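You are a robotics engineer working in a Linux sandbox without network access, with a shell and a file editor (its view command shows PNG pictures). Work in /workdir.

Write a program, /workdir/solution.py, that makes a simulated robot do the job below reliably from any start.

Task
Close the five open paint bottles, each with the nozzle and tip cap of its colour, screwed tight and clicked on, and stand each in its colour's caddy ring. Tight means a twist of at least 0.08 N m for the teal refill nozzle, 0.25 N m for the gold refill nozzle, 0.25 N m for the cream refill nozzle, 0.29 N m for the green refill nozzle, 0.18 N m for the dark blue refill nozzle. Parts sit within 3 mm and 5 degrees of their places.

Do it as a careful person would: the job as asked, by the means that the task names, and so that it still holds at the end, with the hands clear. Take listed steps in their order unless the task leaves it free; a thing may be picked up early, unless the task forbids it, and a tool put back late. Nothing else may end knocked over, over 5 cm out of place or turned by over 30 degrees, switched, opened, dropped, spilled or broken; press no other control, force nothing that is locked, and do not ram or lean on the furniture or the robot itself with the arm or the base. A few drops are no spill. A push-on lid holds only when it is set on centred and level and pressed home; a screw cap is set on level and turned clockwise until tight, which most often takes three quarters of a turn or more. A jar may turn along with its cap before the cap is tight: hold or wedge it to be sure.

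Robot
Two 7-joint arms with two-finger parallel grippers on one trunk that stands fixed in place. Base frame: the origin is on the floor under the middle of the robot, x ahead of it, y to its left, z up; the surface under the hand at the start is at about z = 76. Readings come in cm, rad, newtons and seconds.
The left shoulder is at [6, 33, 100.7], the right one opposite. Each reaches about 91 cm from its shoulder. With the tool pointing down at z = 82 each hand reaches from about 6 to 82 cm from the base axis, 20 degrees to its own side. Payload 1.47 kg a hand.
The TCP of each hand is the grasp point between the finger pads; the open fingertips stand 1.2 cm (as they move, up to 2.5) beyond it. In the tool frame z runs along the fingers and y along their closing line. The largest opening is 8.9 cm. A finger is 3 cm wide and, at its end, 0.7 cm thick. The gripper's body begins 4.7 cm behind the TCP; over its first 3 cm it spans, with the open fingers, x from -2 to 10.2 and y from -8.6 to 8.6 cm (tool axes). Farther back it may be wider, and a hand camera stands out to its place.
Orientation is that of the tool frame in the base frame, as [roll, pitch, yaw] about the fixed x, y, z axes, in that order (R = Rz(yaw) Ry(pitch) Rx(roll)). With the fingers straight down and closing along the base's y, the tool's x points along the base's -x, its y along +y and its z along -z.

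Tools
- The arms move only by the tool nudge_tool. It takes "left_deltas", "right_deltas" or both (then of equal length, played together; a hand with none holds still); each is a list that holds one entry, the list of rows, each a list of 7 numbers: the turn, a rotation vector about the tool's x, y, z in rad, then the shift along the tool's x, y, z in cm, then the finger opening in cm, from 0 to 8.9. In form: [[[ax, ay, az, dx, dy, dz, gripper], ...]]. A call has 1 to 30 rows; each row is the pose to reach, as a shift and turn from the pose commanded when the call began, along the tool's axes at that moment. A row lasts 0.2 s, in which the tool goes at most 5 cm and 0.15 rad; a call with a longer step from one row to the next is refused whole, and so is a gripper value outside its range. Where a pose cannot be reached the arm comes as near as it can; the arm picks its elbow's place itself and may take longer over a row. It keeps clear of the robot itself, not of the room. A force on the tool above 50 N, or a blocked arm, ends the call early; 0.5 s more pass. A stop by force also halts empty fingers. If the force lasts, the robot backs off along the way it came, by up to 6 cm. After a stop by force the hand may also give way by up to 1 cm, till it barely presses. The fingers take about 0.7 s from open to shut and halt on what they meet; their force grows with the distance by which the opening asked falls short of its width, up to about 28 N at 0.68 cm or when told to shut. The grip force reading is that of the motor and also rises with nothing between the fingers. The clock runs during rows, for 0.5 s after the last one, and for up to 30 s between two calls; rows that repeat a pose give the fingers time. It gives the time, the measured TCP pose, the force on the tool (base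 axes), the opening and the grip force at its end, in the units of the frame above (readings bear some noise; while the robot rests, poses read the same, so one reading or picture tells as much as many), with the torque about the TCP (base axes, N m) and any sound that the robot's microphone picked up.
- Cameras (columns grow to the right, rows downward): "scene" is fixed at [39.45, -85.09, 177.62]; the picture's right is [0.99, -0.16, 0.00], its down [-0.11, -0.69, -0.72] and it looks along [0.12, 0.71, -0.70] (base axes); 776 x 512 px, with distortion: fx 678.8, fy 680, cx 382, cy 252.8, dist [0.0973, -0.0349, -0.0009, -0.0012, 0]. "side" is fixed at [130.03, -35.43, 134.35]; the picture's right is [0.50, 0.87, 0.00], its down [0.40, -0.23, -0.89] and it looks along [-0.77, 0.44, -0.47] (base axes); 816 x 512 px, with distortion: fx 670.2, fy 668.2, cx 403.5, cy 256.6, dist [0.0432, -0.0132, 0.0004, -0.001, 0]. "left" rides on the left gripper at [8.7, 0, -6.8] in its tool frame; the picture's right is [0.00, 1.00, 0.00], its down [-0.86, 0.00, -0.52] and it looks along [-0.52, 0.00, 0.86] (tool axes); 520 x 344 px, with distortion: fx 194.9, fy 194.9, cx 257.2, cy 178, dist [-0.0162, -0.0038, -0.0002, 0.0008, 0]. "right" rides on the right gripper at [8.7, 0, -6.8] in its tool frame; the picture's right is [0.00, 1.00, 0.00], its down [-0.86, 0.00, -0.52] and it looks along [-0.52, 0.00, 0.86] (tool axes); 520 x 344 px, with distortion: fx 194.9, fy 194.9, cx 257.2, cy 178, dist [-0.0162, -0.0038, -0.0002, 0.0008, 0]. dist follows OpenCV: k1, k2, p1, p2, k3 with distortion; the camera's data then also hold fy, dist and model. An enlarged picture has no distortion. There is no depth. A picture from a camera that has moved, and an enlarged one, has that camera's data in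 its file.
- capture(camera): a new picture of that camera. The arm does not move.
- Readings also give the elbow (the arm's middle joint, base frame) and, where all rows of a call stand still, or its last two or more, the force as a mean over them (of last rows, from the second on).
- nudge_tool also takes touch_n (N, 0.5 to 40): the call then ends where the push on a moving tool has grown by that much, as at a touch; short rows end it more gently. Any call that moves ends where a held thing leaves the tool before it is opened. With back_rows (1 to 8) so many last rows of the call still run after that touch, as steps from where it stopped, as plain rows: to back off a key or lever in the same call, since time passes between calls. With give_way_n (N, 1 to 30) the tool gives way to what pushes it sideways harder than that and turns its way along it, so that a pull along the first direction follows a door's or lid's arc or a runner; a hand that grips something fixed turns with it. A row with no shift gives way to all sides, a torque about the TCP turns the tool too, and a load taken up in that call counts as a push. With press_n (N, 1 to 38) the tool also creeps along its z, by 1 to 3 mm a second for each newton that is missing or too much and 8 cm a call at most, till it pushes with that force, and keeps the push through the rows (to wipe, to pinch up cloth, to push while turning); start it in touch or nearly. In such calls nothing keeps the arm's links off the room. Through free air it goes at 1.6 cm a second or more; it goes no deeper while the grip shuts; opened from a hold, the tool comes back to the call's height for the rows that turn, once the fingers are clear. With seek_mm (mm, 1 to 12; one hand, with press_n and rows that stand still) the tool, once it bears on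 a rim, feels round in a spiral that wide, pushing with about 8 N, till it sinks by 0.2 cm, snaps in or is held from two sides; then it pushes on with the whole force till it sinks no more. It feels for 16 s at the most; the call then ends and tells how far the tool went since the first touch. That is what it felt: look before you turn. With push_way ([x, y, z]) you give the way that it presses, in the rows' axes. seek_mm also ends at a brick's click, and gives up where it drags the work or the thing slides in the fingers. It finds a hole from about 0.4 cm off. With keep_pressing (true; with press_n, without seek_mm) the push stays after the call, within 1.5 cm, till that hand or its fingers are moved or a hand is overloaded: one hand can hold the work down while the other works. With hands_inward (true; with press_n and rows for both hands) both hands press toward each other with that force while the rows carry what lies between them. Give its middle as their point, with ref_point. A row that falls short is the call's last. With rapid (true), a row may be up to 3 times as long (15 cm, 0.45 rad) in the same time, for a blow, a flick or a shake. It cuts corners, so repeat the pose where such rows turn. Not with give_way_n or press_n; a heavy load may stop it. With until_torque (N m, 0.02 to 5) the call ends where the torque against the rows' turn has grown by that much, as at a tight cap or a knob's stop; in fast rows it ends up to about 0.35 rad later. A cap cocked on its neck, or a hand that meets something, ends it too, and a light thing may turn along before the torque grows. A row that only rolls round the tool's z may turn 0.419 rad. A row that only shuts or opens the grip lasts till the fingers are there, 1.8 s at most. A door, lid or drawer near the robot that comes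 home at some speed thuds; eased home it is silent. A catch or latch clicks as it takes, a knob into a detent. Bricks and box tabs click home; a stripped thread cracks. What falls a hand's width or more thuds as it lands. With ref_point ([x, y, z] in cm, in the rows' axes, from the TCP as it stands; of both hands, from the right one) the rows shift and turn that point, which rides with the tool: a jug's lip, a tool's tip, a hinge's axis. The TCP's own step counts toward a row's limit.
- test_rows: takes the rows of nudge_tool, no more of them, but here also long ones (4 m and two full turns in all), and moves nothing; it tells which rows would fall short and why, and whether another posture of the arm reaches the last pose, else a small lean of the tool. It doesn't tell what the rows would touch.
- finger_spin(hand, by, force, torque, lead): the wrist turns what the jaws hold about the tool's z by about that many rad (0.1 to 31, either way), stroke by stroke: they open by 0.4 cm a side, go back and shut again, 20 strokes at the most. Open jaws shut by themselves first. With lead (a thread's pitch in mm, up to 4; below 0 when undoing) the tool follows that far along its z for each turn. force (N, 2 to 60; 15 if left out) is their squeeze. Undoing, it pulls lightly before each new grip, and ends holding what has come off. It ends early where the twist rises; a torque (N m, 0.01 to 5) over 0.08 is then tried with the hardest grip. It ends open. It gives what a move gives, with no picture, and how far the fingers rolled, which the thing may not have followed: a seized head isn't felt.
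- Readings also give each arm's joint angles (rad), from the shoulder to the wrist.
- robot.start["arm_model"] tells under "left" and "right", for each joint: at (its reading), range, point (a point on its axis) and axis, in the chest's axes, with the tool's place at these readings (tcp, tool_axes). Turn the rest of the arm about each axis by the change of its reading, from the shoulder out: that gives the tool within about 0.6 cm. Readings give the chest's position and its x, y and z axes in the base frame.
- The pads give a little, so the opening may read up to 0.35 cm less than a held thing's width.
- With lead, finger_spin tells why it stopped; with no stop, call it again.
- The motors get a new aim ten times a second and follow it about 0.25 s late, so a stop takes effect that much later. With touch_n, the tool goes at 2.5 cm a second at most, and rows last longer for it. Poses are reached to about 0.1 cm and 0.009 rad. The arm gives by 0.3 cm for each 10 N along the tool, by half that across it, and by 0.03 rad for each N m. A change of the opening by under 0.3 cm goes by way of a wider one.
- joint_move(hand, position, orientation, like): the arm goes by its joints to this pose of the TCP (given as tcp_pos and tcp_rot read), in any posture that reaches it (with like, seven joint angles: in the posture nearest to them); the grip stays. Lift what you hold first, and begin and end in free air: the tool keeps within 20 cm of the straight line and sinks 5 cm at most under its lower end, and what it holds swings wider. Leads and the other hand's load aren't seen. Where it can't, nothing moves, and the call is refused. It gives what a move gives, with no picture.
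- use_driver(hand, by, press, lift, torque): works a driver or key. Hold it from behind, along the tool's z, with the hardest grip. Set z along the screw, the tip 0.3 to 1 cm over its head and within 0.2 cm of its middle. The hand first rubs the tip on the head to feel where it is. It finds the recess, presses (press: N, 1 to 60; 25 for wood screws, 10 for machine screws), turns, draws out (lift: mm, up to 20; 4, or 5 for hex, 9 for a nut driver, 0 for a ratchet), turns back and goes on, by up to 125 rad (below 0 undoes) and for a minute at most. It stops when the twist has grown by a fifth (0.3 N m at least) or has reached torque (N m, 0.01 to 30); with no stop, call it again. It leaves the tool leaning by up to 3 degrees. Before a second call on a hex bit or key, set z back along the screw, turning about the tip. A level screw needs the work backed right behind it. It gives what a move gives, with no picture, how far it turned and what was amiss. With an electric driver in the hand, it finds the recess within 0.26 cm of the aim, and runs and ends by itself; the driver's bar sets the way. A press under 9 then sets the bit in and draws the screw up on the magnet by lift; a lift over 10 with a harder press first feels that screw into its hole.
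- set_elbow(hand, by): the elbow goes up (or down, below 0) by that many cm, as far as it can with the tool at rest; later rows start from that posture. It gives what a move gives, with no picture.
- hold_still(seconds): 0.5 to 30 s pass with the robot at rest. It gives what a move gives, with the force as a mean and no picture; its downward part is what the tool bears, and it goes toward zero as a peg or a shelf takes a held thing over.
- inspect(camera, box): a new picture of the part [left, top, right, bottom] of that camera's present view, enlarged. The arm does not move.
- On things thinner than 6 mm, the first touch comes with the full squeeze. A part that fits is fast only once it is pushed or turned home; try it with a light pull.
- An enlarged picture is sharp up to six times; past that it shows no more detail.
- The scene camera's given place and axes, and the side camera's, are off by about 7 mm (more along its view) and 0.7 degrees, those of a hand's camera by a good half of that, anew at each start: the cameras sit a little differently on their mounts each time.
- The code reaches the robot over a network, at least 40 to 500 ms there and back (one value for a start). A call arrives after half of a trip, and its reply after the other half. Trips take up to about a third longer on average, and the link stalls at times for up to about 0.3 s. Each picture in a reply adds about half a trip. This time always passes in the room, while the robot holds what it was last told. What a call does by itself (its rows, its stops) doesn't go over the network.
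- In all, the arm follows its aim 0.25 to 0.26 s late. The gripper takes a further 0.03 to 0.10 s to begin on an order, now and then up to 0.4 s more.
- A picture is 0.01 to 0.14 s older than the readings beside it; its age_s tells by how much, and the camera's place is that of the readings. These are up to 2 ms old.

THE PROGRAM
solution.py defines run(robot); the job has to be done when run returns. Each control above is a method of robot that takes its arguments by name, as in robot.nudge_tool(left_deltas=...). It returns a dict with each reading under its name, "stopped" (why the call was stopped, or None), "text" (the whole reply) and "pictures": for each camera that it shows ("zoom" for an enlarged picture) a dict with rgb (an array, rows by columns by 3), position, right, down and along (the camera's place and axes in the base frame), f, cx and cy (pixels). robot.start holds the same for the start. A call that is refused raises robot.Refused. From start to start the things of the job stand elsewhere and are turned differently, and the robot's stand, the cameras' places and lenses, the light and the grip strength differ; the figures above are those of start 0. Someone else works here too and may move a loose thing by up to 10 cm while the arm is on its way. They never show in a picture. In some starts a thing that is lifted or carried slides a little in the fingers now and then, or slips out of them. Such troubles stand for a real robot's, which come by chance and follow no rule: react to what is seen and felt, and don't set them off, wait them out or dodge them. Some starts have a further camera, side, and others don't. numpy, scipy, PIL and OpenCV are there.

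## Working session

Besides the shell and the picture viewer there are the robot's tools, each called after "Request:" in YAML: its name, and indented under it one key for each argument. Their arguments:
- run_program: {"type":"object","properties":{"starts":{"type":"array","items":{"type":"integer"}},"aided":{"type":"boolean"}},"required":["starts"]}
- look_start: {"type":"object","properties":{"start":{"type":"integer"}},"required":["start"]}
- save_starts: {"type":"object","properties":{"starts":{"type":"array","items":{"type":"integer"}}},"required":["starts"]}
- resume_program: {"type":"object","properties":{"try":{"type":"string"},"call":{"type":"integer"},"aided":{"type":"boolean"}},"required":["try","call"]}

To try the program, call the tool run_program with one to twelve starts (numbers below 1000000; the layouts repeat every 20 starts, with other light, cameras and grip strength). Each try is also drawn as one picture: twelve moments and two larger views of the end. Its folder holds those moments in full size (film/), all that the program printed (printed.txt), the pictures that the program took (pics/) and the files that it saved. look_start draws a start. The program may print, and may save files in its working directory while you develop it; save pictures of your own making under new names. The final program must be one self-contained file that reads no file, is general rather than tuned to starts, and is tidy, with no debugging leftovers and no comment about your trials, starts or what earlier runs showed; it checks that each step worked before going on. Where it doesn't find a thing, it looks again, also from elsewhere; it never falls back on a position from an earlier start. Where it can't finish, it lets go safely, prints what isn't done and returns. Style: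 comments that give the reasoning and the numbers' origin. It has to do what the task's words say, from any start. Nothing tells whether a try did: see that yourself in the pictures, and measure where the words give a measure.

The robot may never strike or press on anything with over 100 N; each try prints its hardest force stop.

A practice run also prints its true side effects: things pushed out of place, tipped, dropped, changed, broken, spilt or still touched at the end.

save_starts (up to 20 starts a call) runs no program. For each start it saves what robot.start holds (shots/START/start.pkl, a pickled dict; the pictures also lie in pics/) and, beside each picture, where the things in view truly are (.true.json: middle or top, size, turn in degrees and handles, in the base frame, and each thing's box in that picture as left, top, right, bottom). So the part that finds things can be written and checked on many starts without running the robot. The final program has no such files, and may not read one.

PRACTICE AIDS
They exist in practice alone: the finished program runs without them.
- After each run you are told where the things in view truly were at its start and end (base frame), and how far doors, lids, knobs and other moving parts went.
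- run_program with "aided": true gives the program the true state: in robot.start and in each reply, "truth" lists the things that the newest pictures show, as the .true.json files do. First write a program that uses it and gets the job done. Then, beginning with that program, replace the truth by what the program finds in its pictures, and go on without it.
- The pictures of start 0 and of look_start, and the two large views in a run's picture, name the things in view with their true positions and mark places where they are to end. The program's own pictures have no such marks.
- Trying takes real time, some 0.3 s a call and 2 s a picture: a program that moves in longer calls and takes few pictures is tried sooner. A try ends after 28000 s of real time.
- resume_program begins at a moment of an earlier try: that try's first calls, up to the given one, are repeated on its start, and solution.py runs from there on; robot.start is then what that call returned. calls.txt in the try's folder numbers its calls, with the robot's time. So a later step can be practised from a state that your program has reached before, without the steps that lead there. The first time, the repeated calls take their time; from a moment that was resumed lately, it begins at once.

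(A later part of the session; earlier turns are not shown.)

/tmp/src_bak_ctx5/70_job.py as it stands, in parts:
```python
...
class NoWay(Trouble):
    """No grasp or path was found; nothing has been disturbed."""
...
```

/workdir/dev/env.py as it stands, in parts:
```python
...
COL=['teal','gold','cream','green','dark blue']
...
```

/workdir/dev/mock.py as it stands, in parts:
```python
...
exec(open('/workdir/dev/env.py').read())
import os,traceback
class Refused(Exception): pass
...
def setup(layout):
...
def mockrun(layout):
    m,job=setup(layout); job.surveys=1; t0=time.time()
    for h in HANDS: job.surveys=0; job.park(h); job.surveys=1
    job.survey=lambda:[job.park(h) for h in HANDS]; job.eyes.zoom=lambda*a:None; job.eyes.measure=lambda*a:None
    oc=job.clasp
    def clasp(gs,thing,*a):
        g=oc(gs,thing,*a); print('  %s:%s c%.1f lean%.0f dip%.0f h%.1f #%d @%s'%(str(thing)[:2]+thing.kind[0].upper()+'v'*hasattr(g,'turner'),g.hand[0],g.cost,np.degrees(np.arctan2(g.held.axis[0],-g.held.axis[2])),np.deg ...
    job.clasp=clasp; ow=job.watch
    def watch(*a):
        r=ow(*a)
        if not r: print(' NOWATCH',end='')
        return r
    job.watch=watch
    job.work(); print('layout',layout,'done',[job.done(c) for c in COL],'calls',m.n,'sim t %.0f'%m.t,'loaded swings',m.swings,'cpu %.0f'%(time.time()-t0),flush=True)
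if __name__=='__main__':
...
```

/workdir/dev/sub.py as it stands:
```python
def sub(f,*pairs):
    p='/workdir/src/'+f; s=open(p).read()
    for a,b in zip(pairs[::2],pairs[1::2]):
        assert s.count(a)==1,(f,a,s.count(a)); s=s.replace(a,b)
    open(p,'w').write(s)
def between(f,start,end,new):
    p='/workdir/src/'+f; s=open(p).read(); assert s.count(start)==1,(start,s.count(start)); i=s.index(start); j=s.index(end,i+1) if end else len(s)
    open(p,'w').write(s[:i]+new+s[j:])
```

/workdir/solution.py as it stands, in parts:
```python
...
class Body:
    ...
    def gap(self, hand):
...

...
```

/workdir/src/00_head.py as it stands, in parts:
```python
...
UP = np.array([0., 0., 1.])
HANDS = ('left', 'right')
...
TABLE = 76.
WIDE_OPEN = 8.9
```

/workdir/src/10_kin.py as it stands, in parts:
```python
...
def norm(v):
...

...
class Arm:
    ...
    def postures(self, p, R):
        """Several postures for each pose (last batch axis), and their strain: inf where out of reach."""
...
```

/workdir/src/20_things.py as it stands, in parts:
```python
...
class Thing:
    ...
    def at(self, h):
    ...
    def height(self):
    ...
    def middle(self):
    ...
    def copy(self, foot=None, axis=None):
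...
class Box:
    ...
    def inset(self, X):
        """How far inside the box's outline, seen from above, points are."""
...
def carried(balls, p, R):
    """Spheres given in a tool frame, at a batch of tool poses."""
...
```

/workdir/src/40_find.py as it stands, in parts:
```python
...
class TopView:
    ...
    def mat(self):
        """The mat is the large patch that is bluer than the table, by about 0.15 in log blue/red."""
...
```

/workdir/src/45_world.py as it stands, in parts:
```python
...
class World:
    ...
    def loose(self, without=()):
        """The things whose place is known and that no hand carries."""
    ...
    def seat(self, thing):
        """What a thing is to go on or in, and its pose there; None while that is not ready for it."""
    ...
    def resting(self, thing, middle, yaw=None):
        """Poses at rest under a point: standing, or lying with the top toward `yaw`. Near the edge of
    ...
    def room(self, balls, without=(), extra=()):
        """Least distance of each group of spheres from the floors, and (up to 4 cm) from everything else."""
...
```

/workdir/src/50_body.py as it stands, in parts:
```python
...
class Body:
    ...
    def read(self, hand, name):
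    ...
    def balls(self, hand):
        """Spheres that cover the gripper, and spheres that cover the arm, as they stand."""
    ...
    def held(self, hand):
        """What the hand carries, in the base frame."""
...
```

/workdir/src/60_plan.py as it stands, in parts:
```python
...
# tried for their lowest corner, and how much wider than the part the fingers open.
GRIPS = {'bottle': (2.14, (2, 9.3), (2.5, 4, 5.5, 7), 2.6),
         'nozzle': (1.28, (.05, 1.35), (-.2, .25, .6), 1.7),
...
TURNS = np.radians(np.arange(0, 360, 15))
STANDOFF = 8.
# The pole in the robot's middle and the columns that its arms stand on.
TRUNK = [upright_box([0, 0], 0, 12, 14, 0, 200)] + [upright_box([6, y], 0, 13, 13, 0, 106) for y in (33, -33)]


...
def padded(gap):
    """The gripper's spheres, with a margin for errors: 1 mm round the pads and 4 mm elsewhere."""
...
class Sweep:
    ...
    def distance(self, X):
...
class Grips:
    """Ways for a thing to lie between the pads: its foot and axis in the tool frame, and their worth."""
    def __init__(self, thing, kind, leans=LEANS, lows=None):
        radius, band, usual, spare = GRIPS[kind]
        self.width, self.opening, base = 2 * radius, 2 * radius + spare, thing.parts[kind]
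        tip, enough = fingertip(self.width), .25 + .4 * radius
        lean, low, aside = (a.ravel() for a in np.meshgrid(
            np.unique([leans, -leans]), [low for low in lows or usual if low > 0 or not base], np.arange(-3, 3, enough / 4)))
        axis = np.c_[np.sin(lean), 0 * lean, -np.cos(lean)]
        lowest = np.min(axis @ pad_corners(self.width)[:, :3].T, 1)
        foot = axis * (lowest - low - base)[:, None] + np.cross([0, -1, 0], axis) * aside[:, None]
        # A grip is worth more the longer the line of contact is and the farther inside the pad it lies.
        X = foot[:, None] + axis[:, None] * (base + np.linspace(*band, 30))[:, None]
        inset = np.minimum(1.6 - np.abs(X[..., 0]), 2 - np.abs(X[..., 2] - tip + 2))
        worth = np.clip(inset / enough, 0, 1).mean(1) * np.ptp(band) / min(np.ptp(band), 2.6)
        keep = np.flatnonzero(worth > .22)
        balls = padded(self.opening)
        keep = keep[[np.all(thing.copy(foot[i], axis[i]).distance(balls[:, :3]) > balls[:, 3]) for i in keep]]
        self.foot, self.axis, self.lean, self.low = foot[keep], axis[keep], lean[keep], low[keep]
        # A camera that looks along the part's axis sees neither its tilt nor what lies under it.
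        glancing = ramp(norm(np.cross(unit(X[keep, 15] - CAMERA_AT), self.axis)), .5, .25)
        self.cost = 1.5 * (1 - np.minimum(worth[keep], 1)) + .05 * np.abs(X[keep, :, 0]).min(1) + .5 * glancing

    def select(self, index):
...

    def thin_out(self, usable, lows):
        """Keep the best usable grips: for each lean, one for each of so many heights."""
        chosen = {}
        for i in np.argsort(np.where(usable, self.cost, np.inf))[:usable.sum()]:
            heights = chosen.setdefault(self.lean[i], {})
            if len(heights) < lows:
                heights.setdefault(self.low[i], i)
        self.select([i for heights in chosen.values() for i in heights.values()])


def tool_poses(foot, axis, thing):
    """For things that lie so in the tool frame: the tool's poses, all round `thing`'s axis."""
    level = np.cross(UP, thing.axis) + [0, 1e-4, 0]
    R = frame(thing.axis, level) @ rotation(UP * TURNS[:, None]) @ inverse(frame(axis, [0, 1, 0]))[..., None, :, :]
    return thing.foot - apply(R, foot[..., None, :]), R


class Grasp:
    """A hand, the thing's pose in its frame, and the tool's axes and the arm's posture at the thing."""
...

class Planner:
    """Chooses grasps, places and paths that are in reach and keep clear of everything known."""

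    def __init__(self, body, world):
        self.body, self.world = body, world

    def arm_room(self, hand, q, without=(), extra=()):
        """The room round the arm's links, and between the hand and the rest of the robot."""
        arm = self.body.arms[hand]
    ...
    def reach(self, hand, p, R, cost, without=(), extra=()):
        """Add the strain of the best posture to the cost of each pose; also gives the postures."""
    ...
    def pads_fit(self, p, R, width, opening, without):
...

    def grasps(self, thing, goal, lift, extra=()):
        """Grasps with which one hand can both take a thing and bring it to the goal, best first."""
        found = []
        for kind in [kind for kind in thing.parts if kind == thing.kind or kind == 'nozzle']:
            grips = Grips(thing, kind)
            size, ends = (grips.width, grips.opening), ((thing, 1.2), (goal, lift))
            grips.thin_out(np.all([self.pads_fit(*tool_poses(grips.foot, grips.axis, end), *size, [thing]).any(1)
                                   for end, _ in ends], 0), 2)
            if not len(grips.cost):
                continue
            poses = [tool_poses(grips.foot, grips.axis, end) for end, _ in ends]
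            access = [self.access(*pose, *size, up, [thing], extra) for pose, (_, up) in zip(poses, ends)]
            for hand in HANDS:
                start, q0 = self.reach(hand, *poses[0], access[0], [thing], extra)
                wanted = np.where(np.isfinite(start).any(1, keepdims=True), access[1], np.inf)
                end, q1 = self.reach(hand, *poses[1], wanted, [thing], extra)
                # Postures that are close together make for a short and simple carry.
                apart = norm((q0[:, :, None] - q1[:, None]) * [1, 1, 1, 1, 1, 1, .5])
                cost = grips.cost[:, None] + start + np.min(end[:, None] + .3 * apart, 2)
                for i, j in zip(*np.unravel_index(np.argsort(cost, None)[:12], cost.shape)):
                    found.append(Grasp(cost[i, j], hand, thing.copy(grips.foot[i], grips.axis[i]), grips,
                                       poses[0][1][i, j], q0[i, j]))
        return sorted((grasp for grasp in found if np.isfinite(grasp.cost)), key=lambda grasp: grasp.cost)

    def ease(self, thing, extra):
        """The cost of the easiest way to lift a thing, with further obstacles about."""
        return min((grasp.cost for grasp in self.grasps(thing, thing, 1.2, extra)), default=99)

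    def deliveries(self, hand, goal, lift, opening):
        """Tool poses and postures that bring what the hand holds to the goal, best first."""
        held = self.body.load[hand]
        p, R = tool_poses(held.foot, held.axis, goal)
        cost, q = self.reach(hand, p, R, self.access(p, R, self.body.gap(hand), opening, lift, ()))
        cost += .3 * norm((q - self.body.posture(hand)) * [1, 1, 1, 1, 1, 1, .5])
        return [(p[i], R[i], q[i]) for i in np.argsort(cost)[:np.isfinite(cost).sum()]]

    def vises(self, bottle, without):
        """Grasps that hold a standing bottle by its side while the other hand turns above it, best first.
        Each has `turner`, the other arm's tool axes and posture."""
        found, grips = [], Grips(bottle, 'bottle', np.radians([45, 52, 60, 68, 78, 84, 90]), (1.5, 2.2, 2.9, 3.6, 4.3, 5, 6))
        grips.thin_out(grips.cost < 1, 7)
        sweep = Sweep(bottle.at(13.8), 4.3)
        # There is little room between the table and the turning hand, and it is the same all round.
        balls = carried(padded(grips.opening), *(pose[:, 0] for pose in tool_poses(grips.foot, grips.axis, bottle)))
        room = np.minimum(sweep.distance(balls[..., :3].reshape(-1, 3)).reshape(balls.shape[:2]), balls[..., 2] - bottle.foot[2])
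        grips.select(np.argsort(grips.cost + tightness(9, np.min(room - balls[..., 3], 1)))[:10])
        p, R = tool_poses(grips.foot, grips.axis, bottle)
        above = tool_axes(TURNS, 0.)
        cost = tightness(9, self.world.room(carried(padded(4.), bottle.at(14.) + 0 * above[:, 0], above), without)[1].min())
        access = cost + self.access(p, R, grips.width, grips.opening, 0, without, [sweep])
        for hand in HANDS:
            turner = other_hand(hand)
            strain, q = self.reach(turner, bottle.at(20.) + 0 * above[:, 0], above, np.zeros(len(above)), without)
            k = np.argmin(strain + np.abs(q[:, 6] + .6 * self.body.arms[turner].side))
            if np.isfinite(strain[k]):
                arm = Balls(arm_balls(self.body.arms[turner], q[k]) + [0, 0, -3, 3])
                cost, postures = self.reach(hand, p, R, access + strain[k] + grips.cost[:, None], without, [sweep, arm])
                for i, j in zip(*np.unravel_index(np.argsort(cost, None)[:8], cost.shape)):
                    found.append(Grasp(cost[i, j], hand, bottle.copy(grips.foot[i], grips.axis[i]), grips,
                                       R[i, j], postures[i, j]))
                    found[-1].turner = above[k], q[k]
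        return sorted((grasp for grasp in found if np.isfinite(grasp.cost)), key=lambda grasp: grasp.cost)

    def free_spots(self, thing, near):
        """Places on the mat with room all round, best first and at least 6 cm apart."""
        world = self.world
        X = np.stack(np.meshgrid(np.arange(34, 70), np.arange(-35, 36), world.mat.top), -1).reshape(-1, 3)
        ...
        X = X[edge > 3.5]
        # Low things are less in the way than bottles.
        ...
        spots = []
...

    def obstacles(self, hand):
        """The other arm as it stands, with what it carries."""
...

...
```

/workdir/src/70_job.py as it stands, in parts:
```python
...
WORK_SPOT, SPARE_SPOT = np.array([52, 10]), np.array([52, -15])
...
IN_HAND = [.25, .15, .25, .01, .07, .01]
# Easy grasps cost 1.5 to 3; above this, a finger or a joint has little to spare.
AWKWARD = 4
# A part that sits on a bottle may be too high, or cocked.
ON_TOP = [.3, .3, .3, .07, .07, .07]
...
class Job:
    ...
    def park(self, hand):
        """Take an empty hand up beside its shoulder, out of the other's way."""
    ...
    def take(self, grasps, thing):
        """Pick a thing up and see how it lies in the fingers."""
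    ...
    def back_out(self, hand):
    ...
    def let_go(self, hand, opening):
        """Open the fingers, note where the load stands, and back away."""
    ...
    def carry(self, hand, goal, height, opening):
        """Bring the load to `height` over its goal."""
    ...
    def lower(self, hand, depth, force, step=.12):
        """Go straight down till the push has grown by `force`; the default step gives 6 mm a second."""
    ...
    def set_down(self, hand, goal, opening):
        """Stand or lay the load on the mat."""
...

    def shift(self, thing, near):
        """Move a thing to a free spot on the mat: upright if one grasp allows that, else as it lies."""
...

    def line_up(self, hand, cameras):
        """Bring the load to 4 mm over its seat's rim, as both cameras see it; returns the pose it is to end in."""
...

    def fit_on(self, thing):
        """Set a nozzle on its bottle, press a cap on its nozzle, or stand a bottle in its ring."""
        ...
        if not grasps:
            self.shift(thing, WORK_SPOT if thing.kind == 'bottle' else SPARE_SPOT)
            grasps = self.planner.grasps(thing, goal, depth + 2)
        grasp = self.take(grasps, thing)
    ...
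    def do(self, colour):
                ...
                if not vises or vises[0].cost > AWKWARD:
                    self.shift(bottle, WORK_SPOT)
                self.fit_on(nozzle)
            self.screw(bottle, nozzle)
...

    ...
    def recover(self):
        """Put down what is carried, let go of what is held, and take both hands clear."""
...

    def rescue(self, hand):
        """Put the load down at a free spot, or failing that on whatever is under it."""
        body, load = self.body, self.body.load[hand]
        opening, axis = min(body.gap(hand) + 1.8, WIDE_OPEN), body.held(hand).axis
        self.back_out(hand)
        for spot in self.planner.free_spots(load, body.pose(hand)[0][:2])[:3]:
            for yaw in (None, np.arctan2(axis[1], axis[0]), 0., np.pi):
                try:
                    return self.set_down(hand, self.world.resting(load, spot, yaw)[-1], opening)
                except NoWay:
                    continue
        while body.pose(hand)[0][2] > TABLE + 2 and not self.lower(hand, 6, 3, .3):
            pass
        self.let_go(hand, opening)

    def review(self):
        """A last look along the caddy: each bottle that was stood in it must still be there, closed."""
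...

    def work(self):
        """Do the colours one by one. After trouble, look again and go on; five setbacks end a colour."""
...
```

```bash
cd /workdir; export OMP_NUM_THREADS=1 OPENBLAS_NUM_THREADS=1; ls shots/1 shots/1/pics; python - <<'EOF'
import cv2,numpy as np,glob
ims=[]
for s in (1,14,3,12):
    f=[p for p in glob.glob(f'/workdir/shots/{s}/pics/*scene.png')][0]; im=cv2.imread(f); h,w=im.shape[:2]
    im=cv2.resize(im[int(h*.15):int(h*.75),int(w*.2):int(w*.85)],(776,480),interpolation=cv2.INTER_CUBIC); cv2.putText(im,str(s),(5,25),0,.9,(0,0,255),2); ims.append(im)
cv2.imwrite('/tmp/a.png',np.vstack([np.hstack(ims[:2]),np.hstack(ims[2:])]))
EOF
cat > /tmp/t3.py <<'EOF'
__name__='x'; exec(open('/workdir/dev/mock.py').read())
for l,key in ((1,('bottle','gold')),(14,('bottle','cream')),(3,('nozzle','cream')),(12,('nozzle','cream'))):
    m,job=setup(l); W=job.world; t=W.things[key]; print(l,t,t.foot,t.axis,'board inset',W.board.inset(t.at([0,t.height])),'top',W.board.top,W.board.axes[:,0],'caddy',W.base.middle,W.base.axes[:,0],'base dist',W.base.distance(t.at([0,t.height/2,t.height])),'mat',W.mat.inset(t.at([0,t.height])), 'room', W.room(t.balls(),[t]))
    for ex in ([],):
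        g=job.planner.grasps(t,t,1.2); print('  as lies',[(x.hand,round(x.cost,1),round(np.degrees(np.arctan2(x.held.axis[0],-x.held.axis[2]))),round(np.degrees(np.arccos(-x.R[2,2])))) for x in g[:4]])
EOF
python /tmp/t3.py
```

```text
shots/1:
pics
start.pkl

shots/1/pics:
000_left.json
000_left.png
000_left.true.json
000_right.json
000_right.png
000_right.true.json
000_scene.json
000_scene.png
000_scene.true.json
000_side.json
000_side.png
000_side.true.json
1 gold bottle [63.6  43.29 78.2 ] [ 0.23  0.97 -0.  ] board inset [-11.37  -8.55] top 84.50044086772064 [1. 0. 0.] caddy [63.   5.  76.5] [ 0. -1.  0.] base dist [22.79 28.7  34.61] mat [ -0.39 -12.21] room (np.float64(-0.0007690523029992846), np.float64(3.2807405471801756))
  as lies []
14 cream bottle [67.23 38.31 78.24] [ 0.24  0.97 -0.01] board inset [-13.16 -10.32] top 84.56247119553683 [ 1.   -0.01  0.  ] caddy [73.8 -1.4 76.5] [0.02 1.   0.  ] base dist [24.33 30.08 35.93] mat [  0.09 -11.69] room (np.float64(-0.018796143079768513), np.float64(1.7999999999999998))
  as lies []
3 cream nozzle [79.34  3.61 77.66] [ 0.93 -0.05 -0.36] board inset [-0.78  3.13] top 84.42047230610305 [1. 0. 0.] caddy [68.6 10.9 76.5] [-0.03 -1.    0.  ] base dist [ 7.19  9.15 11.11] mat [-3.38 -7.3 ] room (np.float64(0.01668700310864324), np.float64(2.5889062028032397))
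  as lies []
12 cream nozzle [ 74.87 -11.56  77.63] [ 0.92  0.17 -0.35] board inset [-0.15  3.72] top 84.38309282507899 [ 1. -0.  0.] caddy [64.1 -5.2 76.5] [-0.02 -1.    0.  ] base dist [ 7.08  9.   10.93] mat [-3.71 -7.56] room (np.float64(0.03539366486279505), np.float64(2.5633414555186196))
  as lies []
```

View /tmp/a.png

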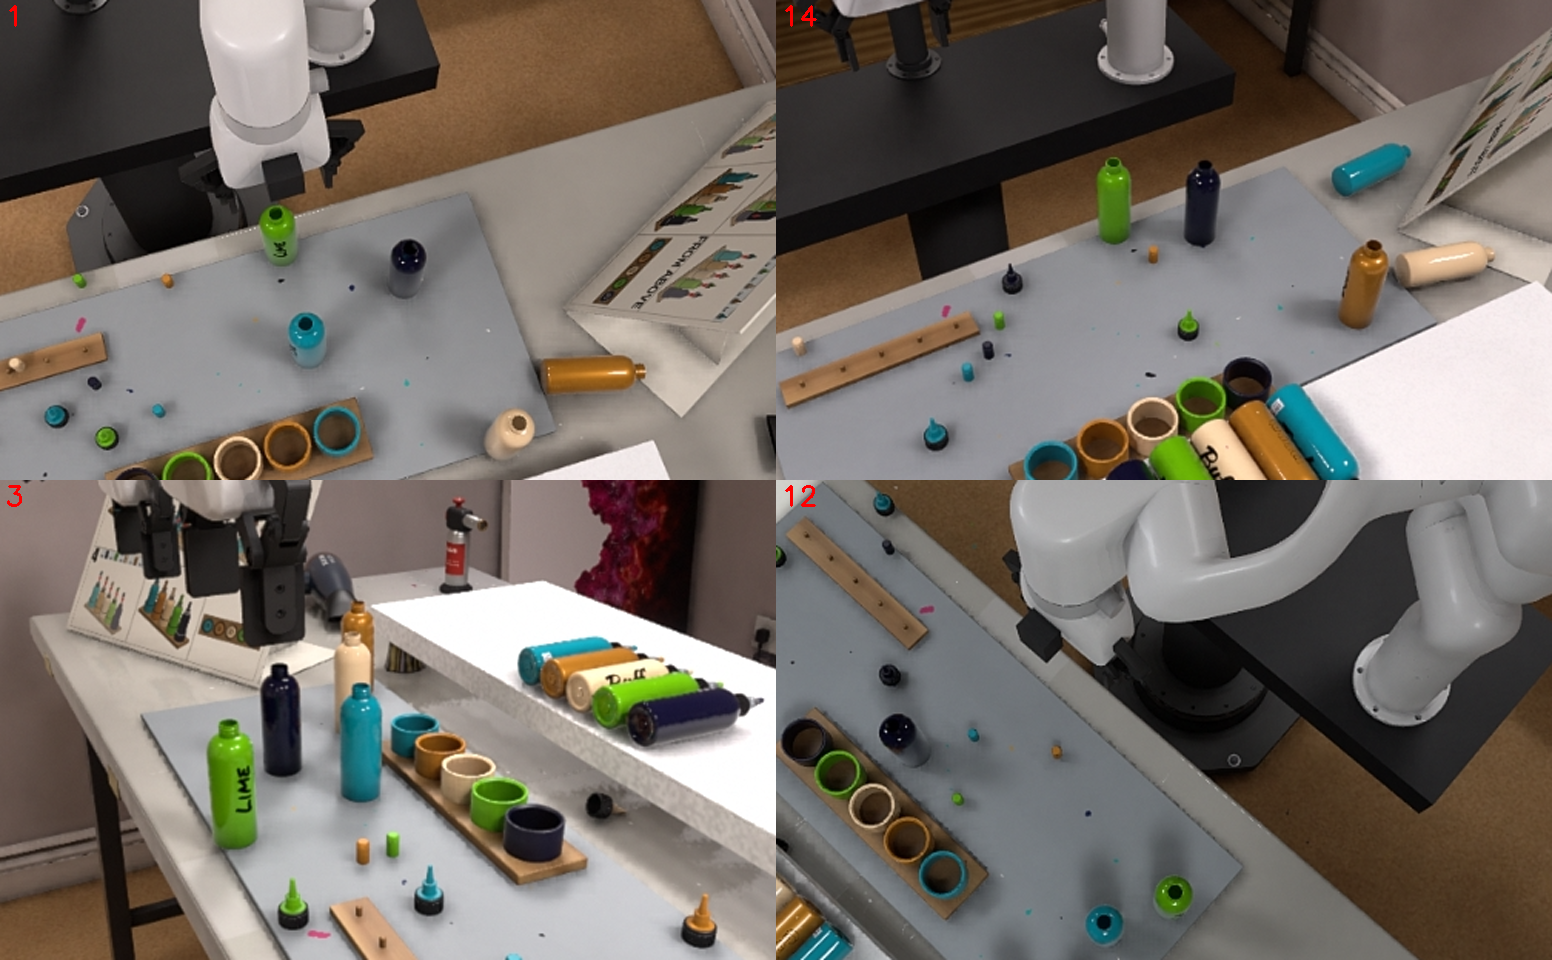

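```bash
cd /workdir; export OMP_NUM_THREADS=1 OPENBLAS_NUM_THREADS=1
cat > /tmp/t3.py <<'EOF'
__name__='x'; exec(open('/workdir/dev/mock.py').read())
ims=[]
for l,key in ((1,('bottle','gold')),(14,('bottle','cream'))):
    m,job=setup(l); W=job.world; t=W.things[key]
    for k,o in W.things.items():
        if k[0]=='bottle' and o is not t: W.lost.add(o)
    g=job.planner.grasps(t,t,1.2); print('  as lies',[(x.hand,round(x.cost,1),round(np.degrees(np.arctan2(x.held.axis[0],-x.held.axis[2]))),round(np.degrees(np.arccos(-x.R[2,2])))) for x in g[:6]])
    solid=W.clutter<-.5; H=(solid*np.arange(60)).max(2); im=cv2.applyColorMap(np.uint8(np.clip(H*8,0,255)),cv2.COLORMAP_JET); im[H==0]=255
    im=cv2.resize(im,None,fx=8,fy=8,interpolation=0)
    for b in t.balls(): cv2.circle(im,(int((b[1]+100.5)*8),int((b[0]+.5)*8)),int(b[3]*8),(0,0,0),1)
    ims.append(im[30*8:100*8,120*8:190*8])
    c=np.argwhere(solid)+W.CORNER; d=t.distance(c); print(c[np.argsort(d)[:12]].tolist())
cv2.imwrite('/tmp/a.png',np.hstack(ims))
EOF
python /tmp/t3.py
```

```text
  as lies []
[[59.0, 49.0, 81.0], [60.0, 51.0, 82.0], [61.0, 52.0, 83.0], [61.0, 53.0, 83.0], [59.0, 51.0, 81.0], [60.0, 53.0, 82.0], [59.0, 49.0, 82.0], [59.0, 50.0, 82.0], [60.0, 51.0, 83.0], [60.0, 52.0, 83.0], [59.0, 51.0, 82.0], [58.0, 49.0, 81.0]]
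  as lies []
[[65.0, 47.0, 81.0], [65.0, 47.0, 82.0], [64.0, 46.0, 81.0], [64.0, 47.0, 81.0], [64.0, 46.0, 82.0], [63.0, 45.0, 81.0], [63.0, 46.0, 81.0], [63.0, 45.0, 82.0], [64.0, 46.0, 83.0], [63.0, 46.0, 82.0], [65.0, 47.0, 84.0], [62.0, 45.0, 81.0]]
```

View /tmp/a.png

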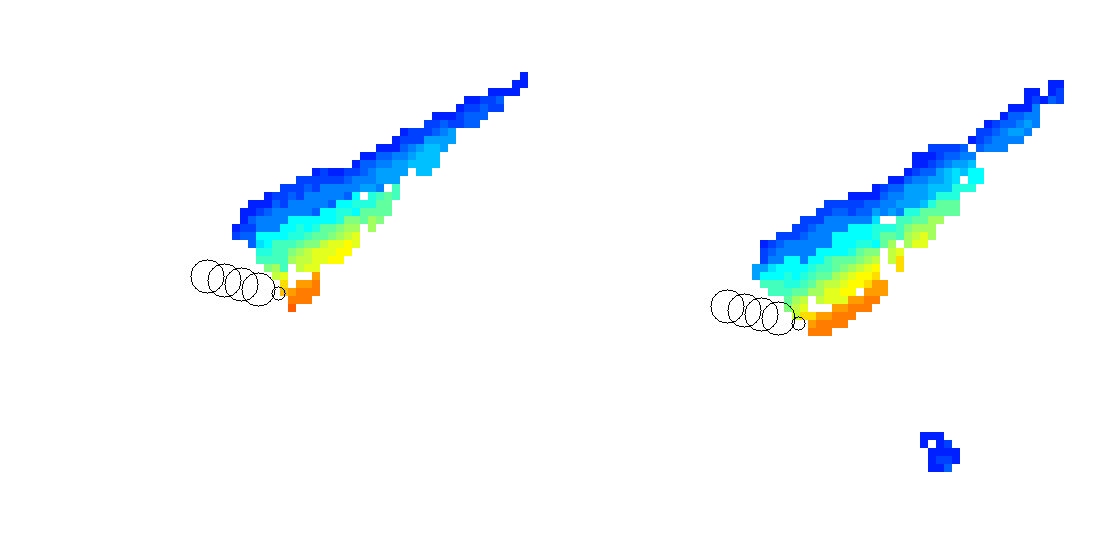

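```bash
cd /workdir; export OMP_NUM_THREADS=1 OPENBLAS_NUM_THREADS=1; cat > /tmp/ed5.py <<'EOF'
exec(open('/workdir/dev/sub.py').read())
sub('60_plan.py', "'bottle': (2.14, (2, 9.3),", "'bottle': (2.14, (.3, 9.3),",
'''        lean, low, aside = (a.ravel() for a in np.meshgrid(
            np.unique([leans, -leans]), [low for low in lows or usual if low > 0 or not base], np.arange(-3, 3, enough / 4)))
''', '''        lows = [low for low in lows or usual if low > 0 or not base]
        if thing.tilt > 30 and not base:
            # What lies can be gripped from its foot end too, with the pads reaching past the foot.
            lows += list(np.arange(-4, min(lows), .6 * enough))
        lean, low, aside = (a.ravel() for a in np.meshgrid(np.unique([leans, -leans]), lows, np.arange(-3, 3, enough / 4)))
''', '''    def grasps(self, thing, goal, lift, extra=()):
        """Grasps with which one hand can both take a thing and bring it to the goal, best first."""
''', '''    def grasps(self, thing, goal, lift, extra=(), heights=2):
        """Grasps with which one hand can both take a thing and bring it to the goal, best first.
        The two best heights for each lean mostly do; if not, all are tried."""
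''', '''for end, _ in ends], 0), 2)''', '''for end, _ in ends], 0), heights)''',
'''                                       poses[0][1][i, j], q0[i, j]))
        return sorted((grasp for grasp in found if np.isfinite(grasp.cost)), key=lambda grasp: grasp.cost)
''', '''                                       poses[0][1][i, j], q0[i, j]))
        if heights == 2 and not any(grasp.cost < AWKWARD for grasp in found):
            return self.grasps(thing, goal, lift, extra, 99)
        return best_first(found)
''', '''                    found[-1].turner = above[k], q[k]
        return sorted((grasp for grasp in found if np.isfinite(grasp.cost)), key=lambda grasp: grasp.cost)
''', '''                    found[-1].turner = above[k], q[k]
        return best_first(found)
''', '''class Planner:''', '''def best_first(grasps):
    return sorted((grasp for grasp in grasps if np.isfinite(grasp.cost)), key=lambda grasp: grasp.cost)


class Planner:''', '''STANDOFF = 8.
''', '''STANDOFF = 8.
# Easy grasps cost 1.5 to 3; above this, a finger or a joint has little to spare.
AWKWARD = 4
''')
between('60_plan.py', '    def free_spots(', '    def obstacles(', '''    def free_spots(self, thing, near, yaw=None):
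        """Poses on the mat with room all round, standing or lying toward `yaw`; best first and 6 cm apart."""
        world, pose = self.world, self.world.resting(thing, self.world.mat.middle, yaw)[-1]
        X = np.stack(np.meshgrid(np.arange(34, 70), np.arange(-35, 36), world.mat.top), -1).reshape(-1, 3)
        ends = X[:, None] + np.outer([-.5, 0, .5], pose.axis * [1, 1, 0] * thing.height)
        edge = np.min([world.mat.inset(ends)] + [-box.inset(ends) for box in world.floors if box is not world.mat], (0, 2))
        # Low things are less in the way than bottles.
        room = np.min([other.distance(ends + 2 * UP) + 3 * (other.height < 5) for other in world.loose([thing])], (0, 2))
        free = (edge > 3.5) & (room > 6.5)
        X = X[free][np.argsort((.2 * norm(X[:, :2] - near) - np.minimum(room, 12))[free])]
        spots = []
        while len(X) and len(spots) < 3:
            spots.append(world.resting(thing, X[0], yaw)[-1])
            X = X[norm(X - X[0]) > 6]
        return spots

''')
sub('70_job.py', '''# Easy grasps cost 1.5 to 3; above this, a finger or a joint has little to spare.
AWKWARD = 4
''', '')
between('70_job.py', '    def shift(', '    def line_up(', '''    def resting_places(self, thing, near):
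        """Poses at free spots of the mat: upright ones first, then, for what lies, lying ones."""
        x, y, _ = thing.axis
        for yaw in [None] + [np.arctan2(y, x) + turn for turn in (0, 1, -1, np.pi) if thing.tilt > 30]:
            yield from self.planner.free_spots(thing, near, yaw)

    def shift(self, thing):
        """Move a thing to a free spot on the mat, upright if one grasp allows that."""
        for goal in self.resting_places(thing, WORK_SPOT if thing.kind == 'bottle' else SPARE_SPOT):
            if goal.tilt < 1 and list(thing.parts) == ['bottle'] and not self.planner.vises(goal, [thing]):
                continue
            grasps = self.planner.grasps(thing, goal, 2.5)
            if grasps:
                grasp = self.take(grasps, thing)
                self.set_down(grasp.hand, goal, grasp.opening)
                return self.park(grasp.hand)
        raise NoWay(f'the {thing} cannot be moved')

    def stand(self, bottle):
        """Stand a bottle on the mat; one that lies awkwardly is first laid where there is room."""
        for _ in range(2):
            self.shift(bottle)
            if bottle.tilt < 1:
                return
        raise NoWay(f'the {bottle} cannot be stood up')

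''')
sub('70_job.py', '''            self.shift(thing, WORK_SPOT if thing.kind == 'bottle' else SPARE_SPOT)
            grasps =''', '''            self.shift(thing)
            grasps =''', '''                    self.shift(bottle, WORK_SPOT)
                self.fit_on(nozzle)''', '''                    self.stand(bottle)
                self.fit_on(nozzle)''', '''                    self.shift(bottle, WORK_SPOT)
                self.fit_on(cap)''', '''                    self.stand(bottle)
                self.fit_on(cap)''', '''                        self.shift(thing, WORK_SPOT if thing.kind == 'bottle' else SPARE_SPOT)
''', '''                        self.shift(thing)
''')
between('70_job.py', '    def rescue(', '    def review(', '''    def rescue(self, hand):
        """Put the load down at a free spot, or failing that on whatever is under it."""
        body = self.body
        opening = min(body.gap(hand) + 1.8, WIDE_OPEN)
        self.back_out(hand)
        for goal in self.resting_places(body.held(hand), body.pose(hand)[0][:2]):
            with suppress(NoWay):
                return self.set_down(hand, goal, opening)
        while body.pose(hand)[0][2] > TABLE + 2 and not self.lower(hand, 6, 3, .3):
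            pass
        self.let_go(hand, opening)

''')
EOF
python /tmp/ed5.py
python - <<'EOF'
s=open('/workdir/dev/mock.py').read()
s=s.replace("    job.work();","    orec=job.recover\n    def recover():\n        e=sys.exc_info()[1]\n        if e and os.environ.get('TB'): print('   TB',[f.name for f in traceback.extract_tb(e.__traceback__)])\n        orec()\n    job.recover=recover\n    job.work();")
s=s.replace("import os,traceback","import os,traceback,warnings; warnings.simplefilter('ignore')")
open('/workdir/dev/mock.py','w').write(s)
EOF
export TB=1; (python dev/mock.py 1 3 6 > /tmp/mockA.txt 2>&1 &) ; python dev/mock.py 12 14 > /tmp/mockB.txt 2>&1; sleep 100; cat /tmp/mockA.txt /tmp/mockB.txt | cut -c1-300 | uniq
```

```text
Still running in the background as job /tmp/bash_jobs.1000/e542fe4ef033 (pid 4556).
```

```bash
cat /tmp/mockA.txt /tmp/mockB.txt | cut -c1-300 | uniq; ps aux | grep mock.py | head
```

```text
  teN:r c2.1 lean15 dip15 h3.1 #0 @[ 51. -15.]  teBv:r c1.7 lean-68 dip68 h8.4 #0 @[52. 17.]  teC:l c1.6 lean0 dip0 h2.7 #0 @[54. -3.]  teB:l c0.7 lean-30 dip30 h8.4 #0 @[52. 17.]
  grN:r c1.8 lean0 dip0 h2.7 #0 @[55. -9.]  grBv:r c1.6 lean-68 dip68 h8.4 #0 @[38. 17.]  grC:r c1.7 lean15 dip15 h3.0 #0 @[35. -9.]  grB:r c0.8 lean-30 dip30 h8.4 #0 @[38. 17.]
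  daN:r c3.0 lean-30 dip30 h3.2 #0 @[ 51. -25.]  daBv:r c2.1 lean-68 dip68 h8.4 #0 @[47. 31.]  daC:l c1.9 lean-15 dip15 h3.0 #0 @[ 48. -10.]  daB:r c1.8 lean-30 dip30 h8.4 #0 @[47. 31.]
  crB:l c0.7 lean-15 dip15 h8.2 #0 @[69. 36.]  crN:r c1.7 lean0 dip0 h2.7 #0 @[ 59. -27.]  crBv:l c1.6 lean-68 dip68 h8.4 #0 @[51.  9.]  crC:r c1.9 lean-30 dip30 h3.2 #0 @[ 44. -18.]  crB:l c1.2 lean-30 dip30 h8.4 #0 @[51.  9.]
  goB:l c2.0 lean135 dip45 h1.6 #0 @[64. 43.]  goB:l c1.5 lean-45 dip45 h4.8 #0 @[46.  8.]gold: the gold nozzle cannot be moved.
   TB ['work', 'do', 'fit_on', 'shift']
gold: the gold nozzle cannot be moved.
   TB ['work', 'do', 'fit_on', 'shift']
gold: the gold nozzle cannot be moved.
   TB ['work', 'do', 'fit_on', 'shift']
gold: the gold nozzle cannot be moved.
   TB ['work', 'do', 'fit_on', 'shift']
gold: the gold nozzle cannot be moved.
   TB ['work', 'do', 'fit_on', 'shift']
layout 1 done [True, False, True, True, True] calls 425 sim t 1008 loaded swings 0 cpu 149
agent     4585  0.0  0.0   4320  2640 ?        S    21:52   0:00 grep mock.py
```

```bash
cd /workdir; pkill -f mock.py; export OMP_NUM_THREADS=1 OPENBLAS_NUM_THREADS=1; cat > /tmp/ed6.py <<'EOF'
exec(open('/workdir/dev/sub.py').read())
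between('60_plan.py', '    def grasps(', '    def deliveries(', '''    def pickups(self, thing, extra=()):
        """The ways to lift a thing. For each part that can be gripped: the grips, the tool's axes for
        each grip and each turn round the thing, and for each hand the costs and postures of these."""
        found = []
        for kind in [kind for kind in thing.parts if kind == thing.kind or kind == 'nozzle']:
            grips = Grips(thing, kind)
            size = grips.width, grips.opening
            grips.thin_out(self.pads_fit(*tool_poses(grips.foot, grips.axis, thing), *size, [thing]).any(1))
            if len(grips.cost):
                p, R = tool_poses(grips.foot, grips.axis, thing)
                access = grips.cost[:, None] + self.access(p, R, *size, 1.2, [thing], extra)
                found.append((grips, R, {hand: self.reach(hand, p, R, access, [thing], extra) for hand in HANDS}))
        return found

    def ease(self, thing, extra):
        """The cost of the easiest way to lift a thing, with further obstacles about."""
        return min([99] + [cost.min() for _, _, hands in self.pickups(thing, extra) for cost, _ in hands.values()])

    def grasps(self, thing, goal, lift, pickups=None):
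        """Grasps with which one hand can both take a thing and bring it to the goal, best first."""
        found = []
        for grips, R, hands in self.pickups(thing) if pickups is None else pickups:
            index = np.flatnonzero(np.any([np.isfinite(cost).any(1) for cost, _ in hands.values()], 0))
            if not len(index):
                continue
            poses = tool_poses(grips.foot[index], grips.axis[index], goal)
            access = self.access(*poses, grips.width, grips.opening, lift, [thing])
            for hand, (start, q0) in hands.items():
                start, q0 = start[index], q0[index]
                end, q1 = self.reach(hand, *poses, np.where(np.isfinite(start).any(1, keepdims=True), access, np.inf), [thing])
                # Postures that are close together make for a short and simple carry.
                apart = norm((q0[:, :, None] - q1[:, None]) * [1, 1, 1, 1, 1, 1, .5])
                cost = start + np.min(end[:, None] + .3 * apart, 2)
                for i, j in zip(*np.unravel_index(np.argsort(cost, None)[:12], cost.shape)):
                    k = index[i]
                    found.append(Grasp(cost[i, j], hand, thing.copy(grips.foot[k], grips.axis[k]), grips, R[k, j], q0[i, j]))
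        return best_first(found)

''')
between('60_plan.py', '    def thin_out(', 'def tool_poses(', '''    def thin_out(self, usable):
        """Keep the best usable grip for each lean and height."""
        chosen = {}
        for i in np.argsort(np.where(usable, self.cost, np.inf))[:usable.sum()]:
            chosen.setdefault((self.lean[i], self.low[i]), i)
        self.select(list(chosen.values()))


''')
sub('60_plan.py', 'grips.thin_out(grips.cost < 1, 7)', 'grips.thin_out(grips.cost < 1)')
sub('70_job.py', '''        for goal in self.resting_places(thing, WORK_SPOT if''', '''        pickups = self.planner.pickups(thing)
        for goal in self.resting_places(thing, WORK_SPOT if''', '''            if goal.tilt < 1 and list(thing.parts) == ['bottle'] and not self.planner.vises(goal, [thing]):
                continue
            grasps = self.planner.grasps(thing, goal, 2.5)
            if grasps:
''', '''            grasps = self.planner.grasps(thing, goal, 2.5, pickups)
            if grasps and (goal.tilt > 1 or list(thing.parts) != ['bottle'] or self.planner.vises(goal, [thing])):
''')
EOF
python /tmp/ed6.py
cat > /tmp/t3.py <<'EOF'
__name__='x'; exec(open('/workdir/dev/mock.py').read())
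for l,key in ((1,('nozzle','gold')),(1,('bottle','gold')),(14,('bottle','cream')),(3,('nozzle','cream')),(12,('nozzle','cream')),(12,('cap','teal')),(12,('bottle','teal'))):
    m,job=setup(l); W=job.world; t=W.things[key]; t0=time.time(); pk=job.planner.pickups(t); t1=time.time()
    g=job.planner.grasps(t,t,1.2,pk); print(l,t,t.foot,t.axis,'%.1f %.1f'%(t1-t0,time.time()-t1),'as lies',[(x.hand,round(x.cost,1),round(np.degrees(np.arctan2(x.held.axis[0],-x.held.axis[2]))),round(np.degrees(np.arccos(-x.R[2,2])))) for x in g[:4]])
    print('   ease',job.planner.ease(t,[]),[job.planner.ease(t,[W.seat(W.things['bottle',c])[1]]) for c in COL] if t.kind=='nozzle' else '')
EOF
timeout 400 python /tmp/t3.py | sed 's/np.float64//g'
```

```text
1 gold nozzle [71.8  7.2 76. ] [0. 0. 1.] 0.2 0.0 as lies []
   ease 99 [99, 99, 99, 99, 99]
1 gold bottle [63.6  43.29 78.2 ] [ 0.23  0.97 -0.  ] 1.4 0.0 as lies [('left', (1.6), -100, 10), ('left', (1.6), -100, 10), ('left', (1.7), -100, 18), ('left', (1.7), -100, 10)]
   ease 1.0164133714719303 
14 cream bottle [67.23 38.31 78.24] [ 0.24  0.97 -0.01] 1.2 0.0 as lies [('left', (2.3), -100, 10), ('left', (2.4), -100, 10), ('left', (2.4), -120, 33), ('left', (2.7), -120, 33)]
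   ease 1.536759093808231 
3 cream nozzle [79.34  3.61 77.66] [ 0.93 -0.05 -0.36] 2.4 0.0 as lies []
   ease 99 [99, 99, 99, 99, 99]
12 cream nozzle [ 74.87 -11.56  77.63] [ 0.92  0.17 -0.35] 1.5 0.0 as lies []
   ease 99 [99, 99, 99, 99, 99]
12 teal cap [49.3 -3.1 76.8] [0. 0. 1.] 1.7 0.5 as lies [('left', (1.3), -15, 15), ('right', (1.3), -15, 15), ('left', (1.3), -15, 15), ('right', (1.3), -15, 15)]
   ease 0.8088334816786389 
12 teal bottle [56.   25.6  76.83] [0. 0. 1.] 0.9 0.7 as lies [('left', (0.5), 0, 0), ('left', (0.5), 0, 0), ('left', (0.5), 0, 0), ('left', (0.5), 0, 0)]
   ease 0.25030627295828894 
```

```bash
cd /workdir; export OMP_NUM_THREADS=1 OPENBLAS_NUM_THREADS=1
cat > /tmp/t3.py <<'EOF'
__name__='x'; exec(open('/workdir/dev/mock.py').read())
ims=[]
for l,key in ((1,('nozzle','gold')),(3,('nozzle','cream')),(12,('nozzle','cream'))):
    m,job=setup(l); W=job.world; t=W.things[key]; P=job.planner
    print(l,'front',W.board.middle[0]-15,'inset',W.board.inset(t.at([0,4.2])),'mat',W.mat.inset(t.foot))
    grips=Grips(t,'nozzle'); n0=len(grips.cost); size=grips.width,grips.opening
    grips.thin_out(P.pads_fit(*tool_poses(grips.foot,grips.axis,t),*size,[t]).any(1)); p,R=tool_poses(grips.foot,grips.axis,t)
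    ok=P.pads_fit(p,R,*size,[t]); acc=P.access(p,R,*size,1.2,[t]); print(n0,len(grips.cost),ok.sum(),np.isfinite(acc).sum())
    fl,rest=W.room(carried(padded(size[1]),p,R),[t]); sc=np.where(ok,np.minimum(rest,fl+1),-9)
    for k in np.argsort(-sc,None)[:5]:
        i,j=np.unravel_index(k,sc.shape); q,st=job.body.arms['right'].postures(p[i,j],R[i,j]); q2,st2=job.body.arms['left'].postures(p[i,j],R[i,j])
        print('  lean %.0f low %.1f cost %.1f dip %.0f floor %.2f rest %.2f acc %.1f'%(np.degrees(grips.lean[i]),grips.low[i],grips.cost[i],np.degrees(np.arccos(-R[i,j,2,2])),fl[i,j],rest[i,j],acc[i,j]),R[i,j,:,2],R[i,j,:,0],'strain',st.min().round(1),st2.min().round(1))
    i,j=np.unravel_index(sc.argmax(),sc.shape); B=carried(padded(size[1]),p[i,j],R[i,j])
    im=np.full((500,520,3),255,np.uint8); f=lambda X:(int((X[0]-t.foot[0]+22)*14),int(490-(X[2]-76)*14))
    c=np.argwhere(W.clutter<-.5)+W.CORNER
    for x in c[np.abs(c[:,1]-t.foot[1])<9]: cv2.circle(im,f(x),14,(200,200,255),-1)
    for b in W.walls+W.floors:
        h=np.abs(b.axes[0])@b.half; cv2.rectangle(im,f(b.middle-[h,0,b.half[2]]),f(b.middle+[h,0,b.half[2]]),(0,120,0),1)
    r=W.things['ring','cream']; cv2.rectangle(im,f(r.foot-[2.74,0,0]),f(r.foot+[2.74,0,3.12]),(0,120,0),1)
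    for b in t.balls(): cv2.circle(im,f(b),int(b[3]*14),(255,0,0),-1)
    rr=np.minimum(*W.room(B[:,None],[t]))
    for b,x in zip(B,rr): cv2.circle(im,f(b),int(b[3]*14),(0,0,255) if x<0 else (0,0,0),1)
    ims.append(im)
cv2.imwrite('/tmp/a.png',np.hstack(ims))
EOF
timeout 400 python /tmp/t3.py | sed 's/np.float64//g'
```

```text
1 front 74.97931535129798 inset [-3.18 -3.18] mat -1.5
469 20 140 0
  lean 45 low 0.2 cost 1.4 dip 45 floor 0.16 rest 0.16 acc inf [ 0.68  0.18 -0.71] [0.68 0.18 0.71] strain 0.4 0.0
  lean 45 low 0.2 cost 1.4 dip 45 floor -0.26 rest -0.14 acc inf [ 0.61 -0.35 -0.71] [ 0.61 -0.35  0.71] strain 2.0 0.0
  lean 45 low 0.2 cost 1.4 dip 45 floor 0.16 rest -0.26 acc inf [ 0.68 -0.18 -0.71] [ 0.68 -0.18  0.71] strain 1.1 0.0
  lean 45 low 0.2 cost 1.4 dip 45 floor 0.26 rest -0.31 acc inf [ 0.71 -0.   -0.71] [ 0.71 -0.    0.71] strain 0.6 0.0
  lean 45 low 0.2 cost 1.4 dip 45 floor -0.26 rest -0.33 acc inf [ 0.61  0.35 -0.71] [0.61 0.35 0.71] strain 0.5 0.1
3 front 80.12442471344612 inset [-0.78  3.13] mat -3.3848158581117254
2864 110 115 0
  lean -135 low -3.5 cost 1.4 dip 24 floor 0.26 rest -0.46 acc inf [ 0.4  -0.02 -0.91] [-0.91  0.05 -0.41] strain inf 0.9
  lean -135 low -3.1 cost 1.1 dip 24 floor 0.27 rest -0.86 acc inf [ 0.4  -0.02 -0.91] [-0.91  0.05 -0.41] strain inf 1.0
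  lean 135 low -4.0 cost 1.1 dip 24 floor 0.16 rest -1.89 acc inf [ 0.4  -0.02 -0.91] [ 0.91 -0.05  0.41] strain inf 0.8
  lean -120 low -3.5 cost 1.4 dip 9 floor 0.50 rest -2.10 acc inf [ 0.15 -0.01 -0.99] [-0.99  0.06 -0.16] strain inf inf
  lean -120 low -3.1 cost 0.8 dip 9 floor 0.33 rest -2.10 acc inf [ 0.15 -0.01 -0.99] [-0.99  0.06 -0.16] strain inf inf
12 front 75.01371675390648 inset [-0.15  3.72] mat -3.706030436636297
2864 97 101 0
  lean -120 low -2.2 cost 0.5 dip 10 floor 0.15 rest -2.67 acc inf [ 0.16  0.03 -0.99] [-0.97 -0.18 -0.17] strain 0.7 inf
  lean 120 low -3.1 cost 0.3 dip 10 floor 0.39 rest -2.67 acc inf [ 0.16  0.03 -0.99] [0.97 0.18 0.17] strain 0.3 inf
  lean 120 low -2.6 cost 0.1 dip 10 floor 0.23 rest -2.67 acc inf [ 0.16  0.03 -0.99] [0.97 0.18 0.17] strain 0.4 inf
  lean 120 low -3.5 cost 0.9 dip 10 floor 0.37 rest -2.99 acc inf [ 0.16  0.03 -0.99] [0.97 0.18 0.17] strain 0.2 inf
  lean -120 low -3.5 cost 1.5 dip 10 floor 0.28 rest -3.00 acc inf [ 0.16  0.03 -0.99] [-0.97 -0.18 -0.17] strain 0.4 inf
```

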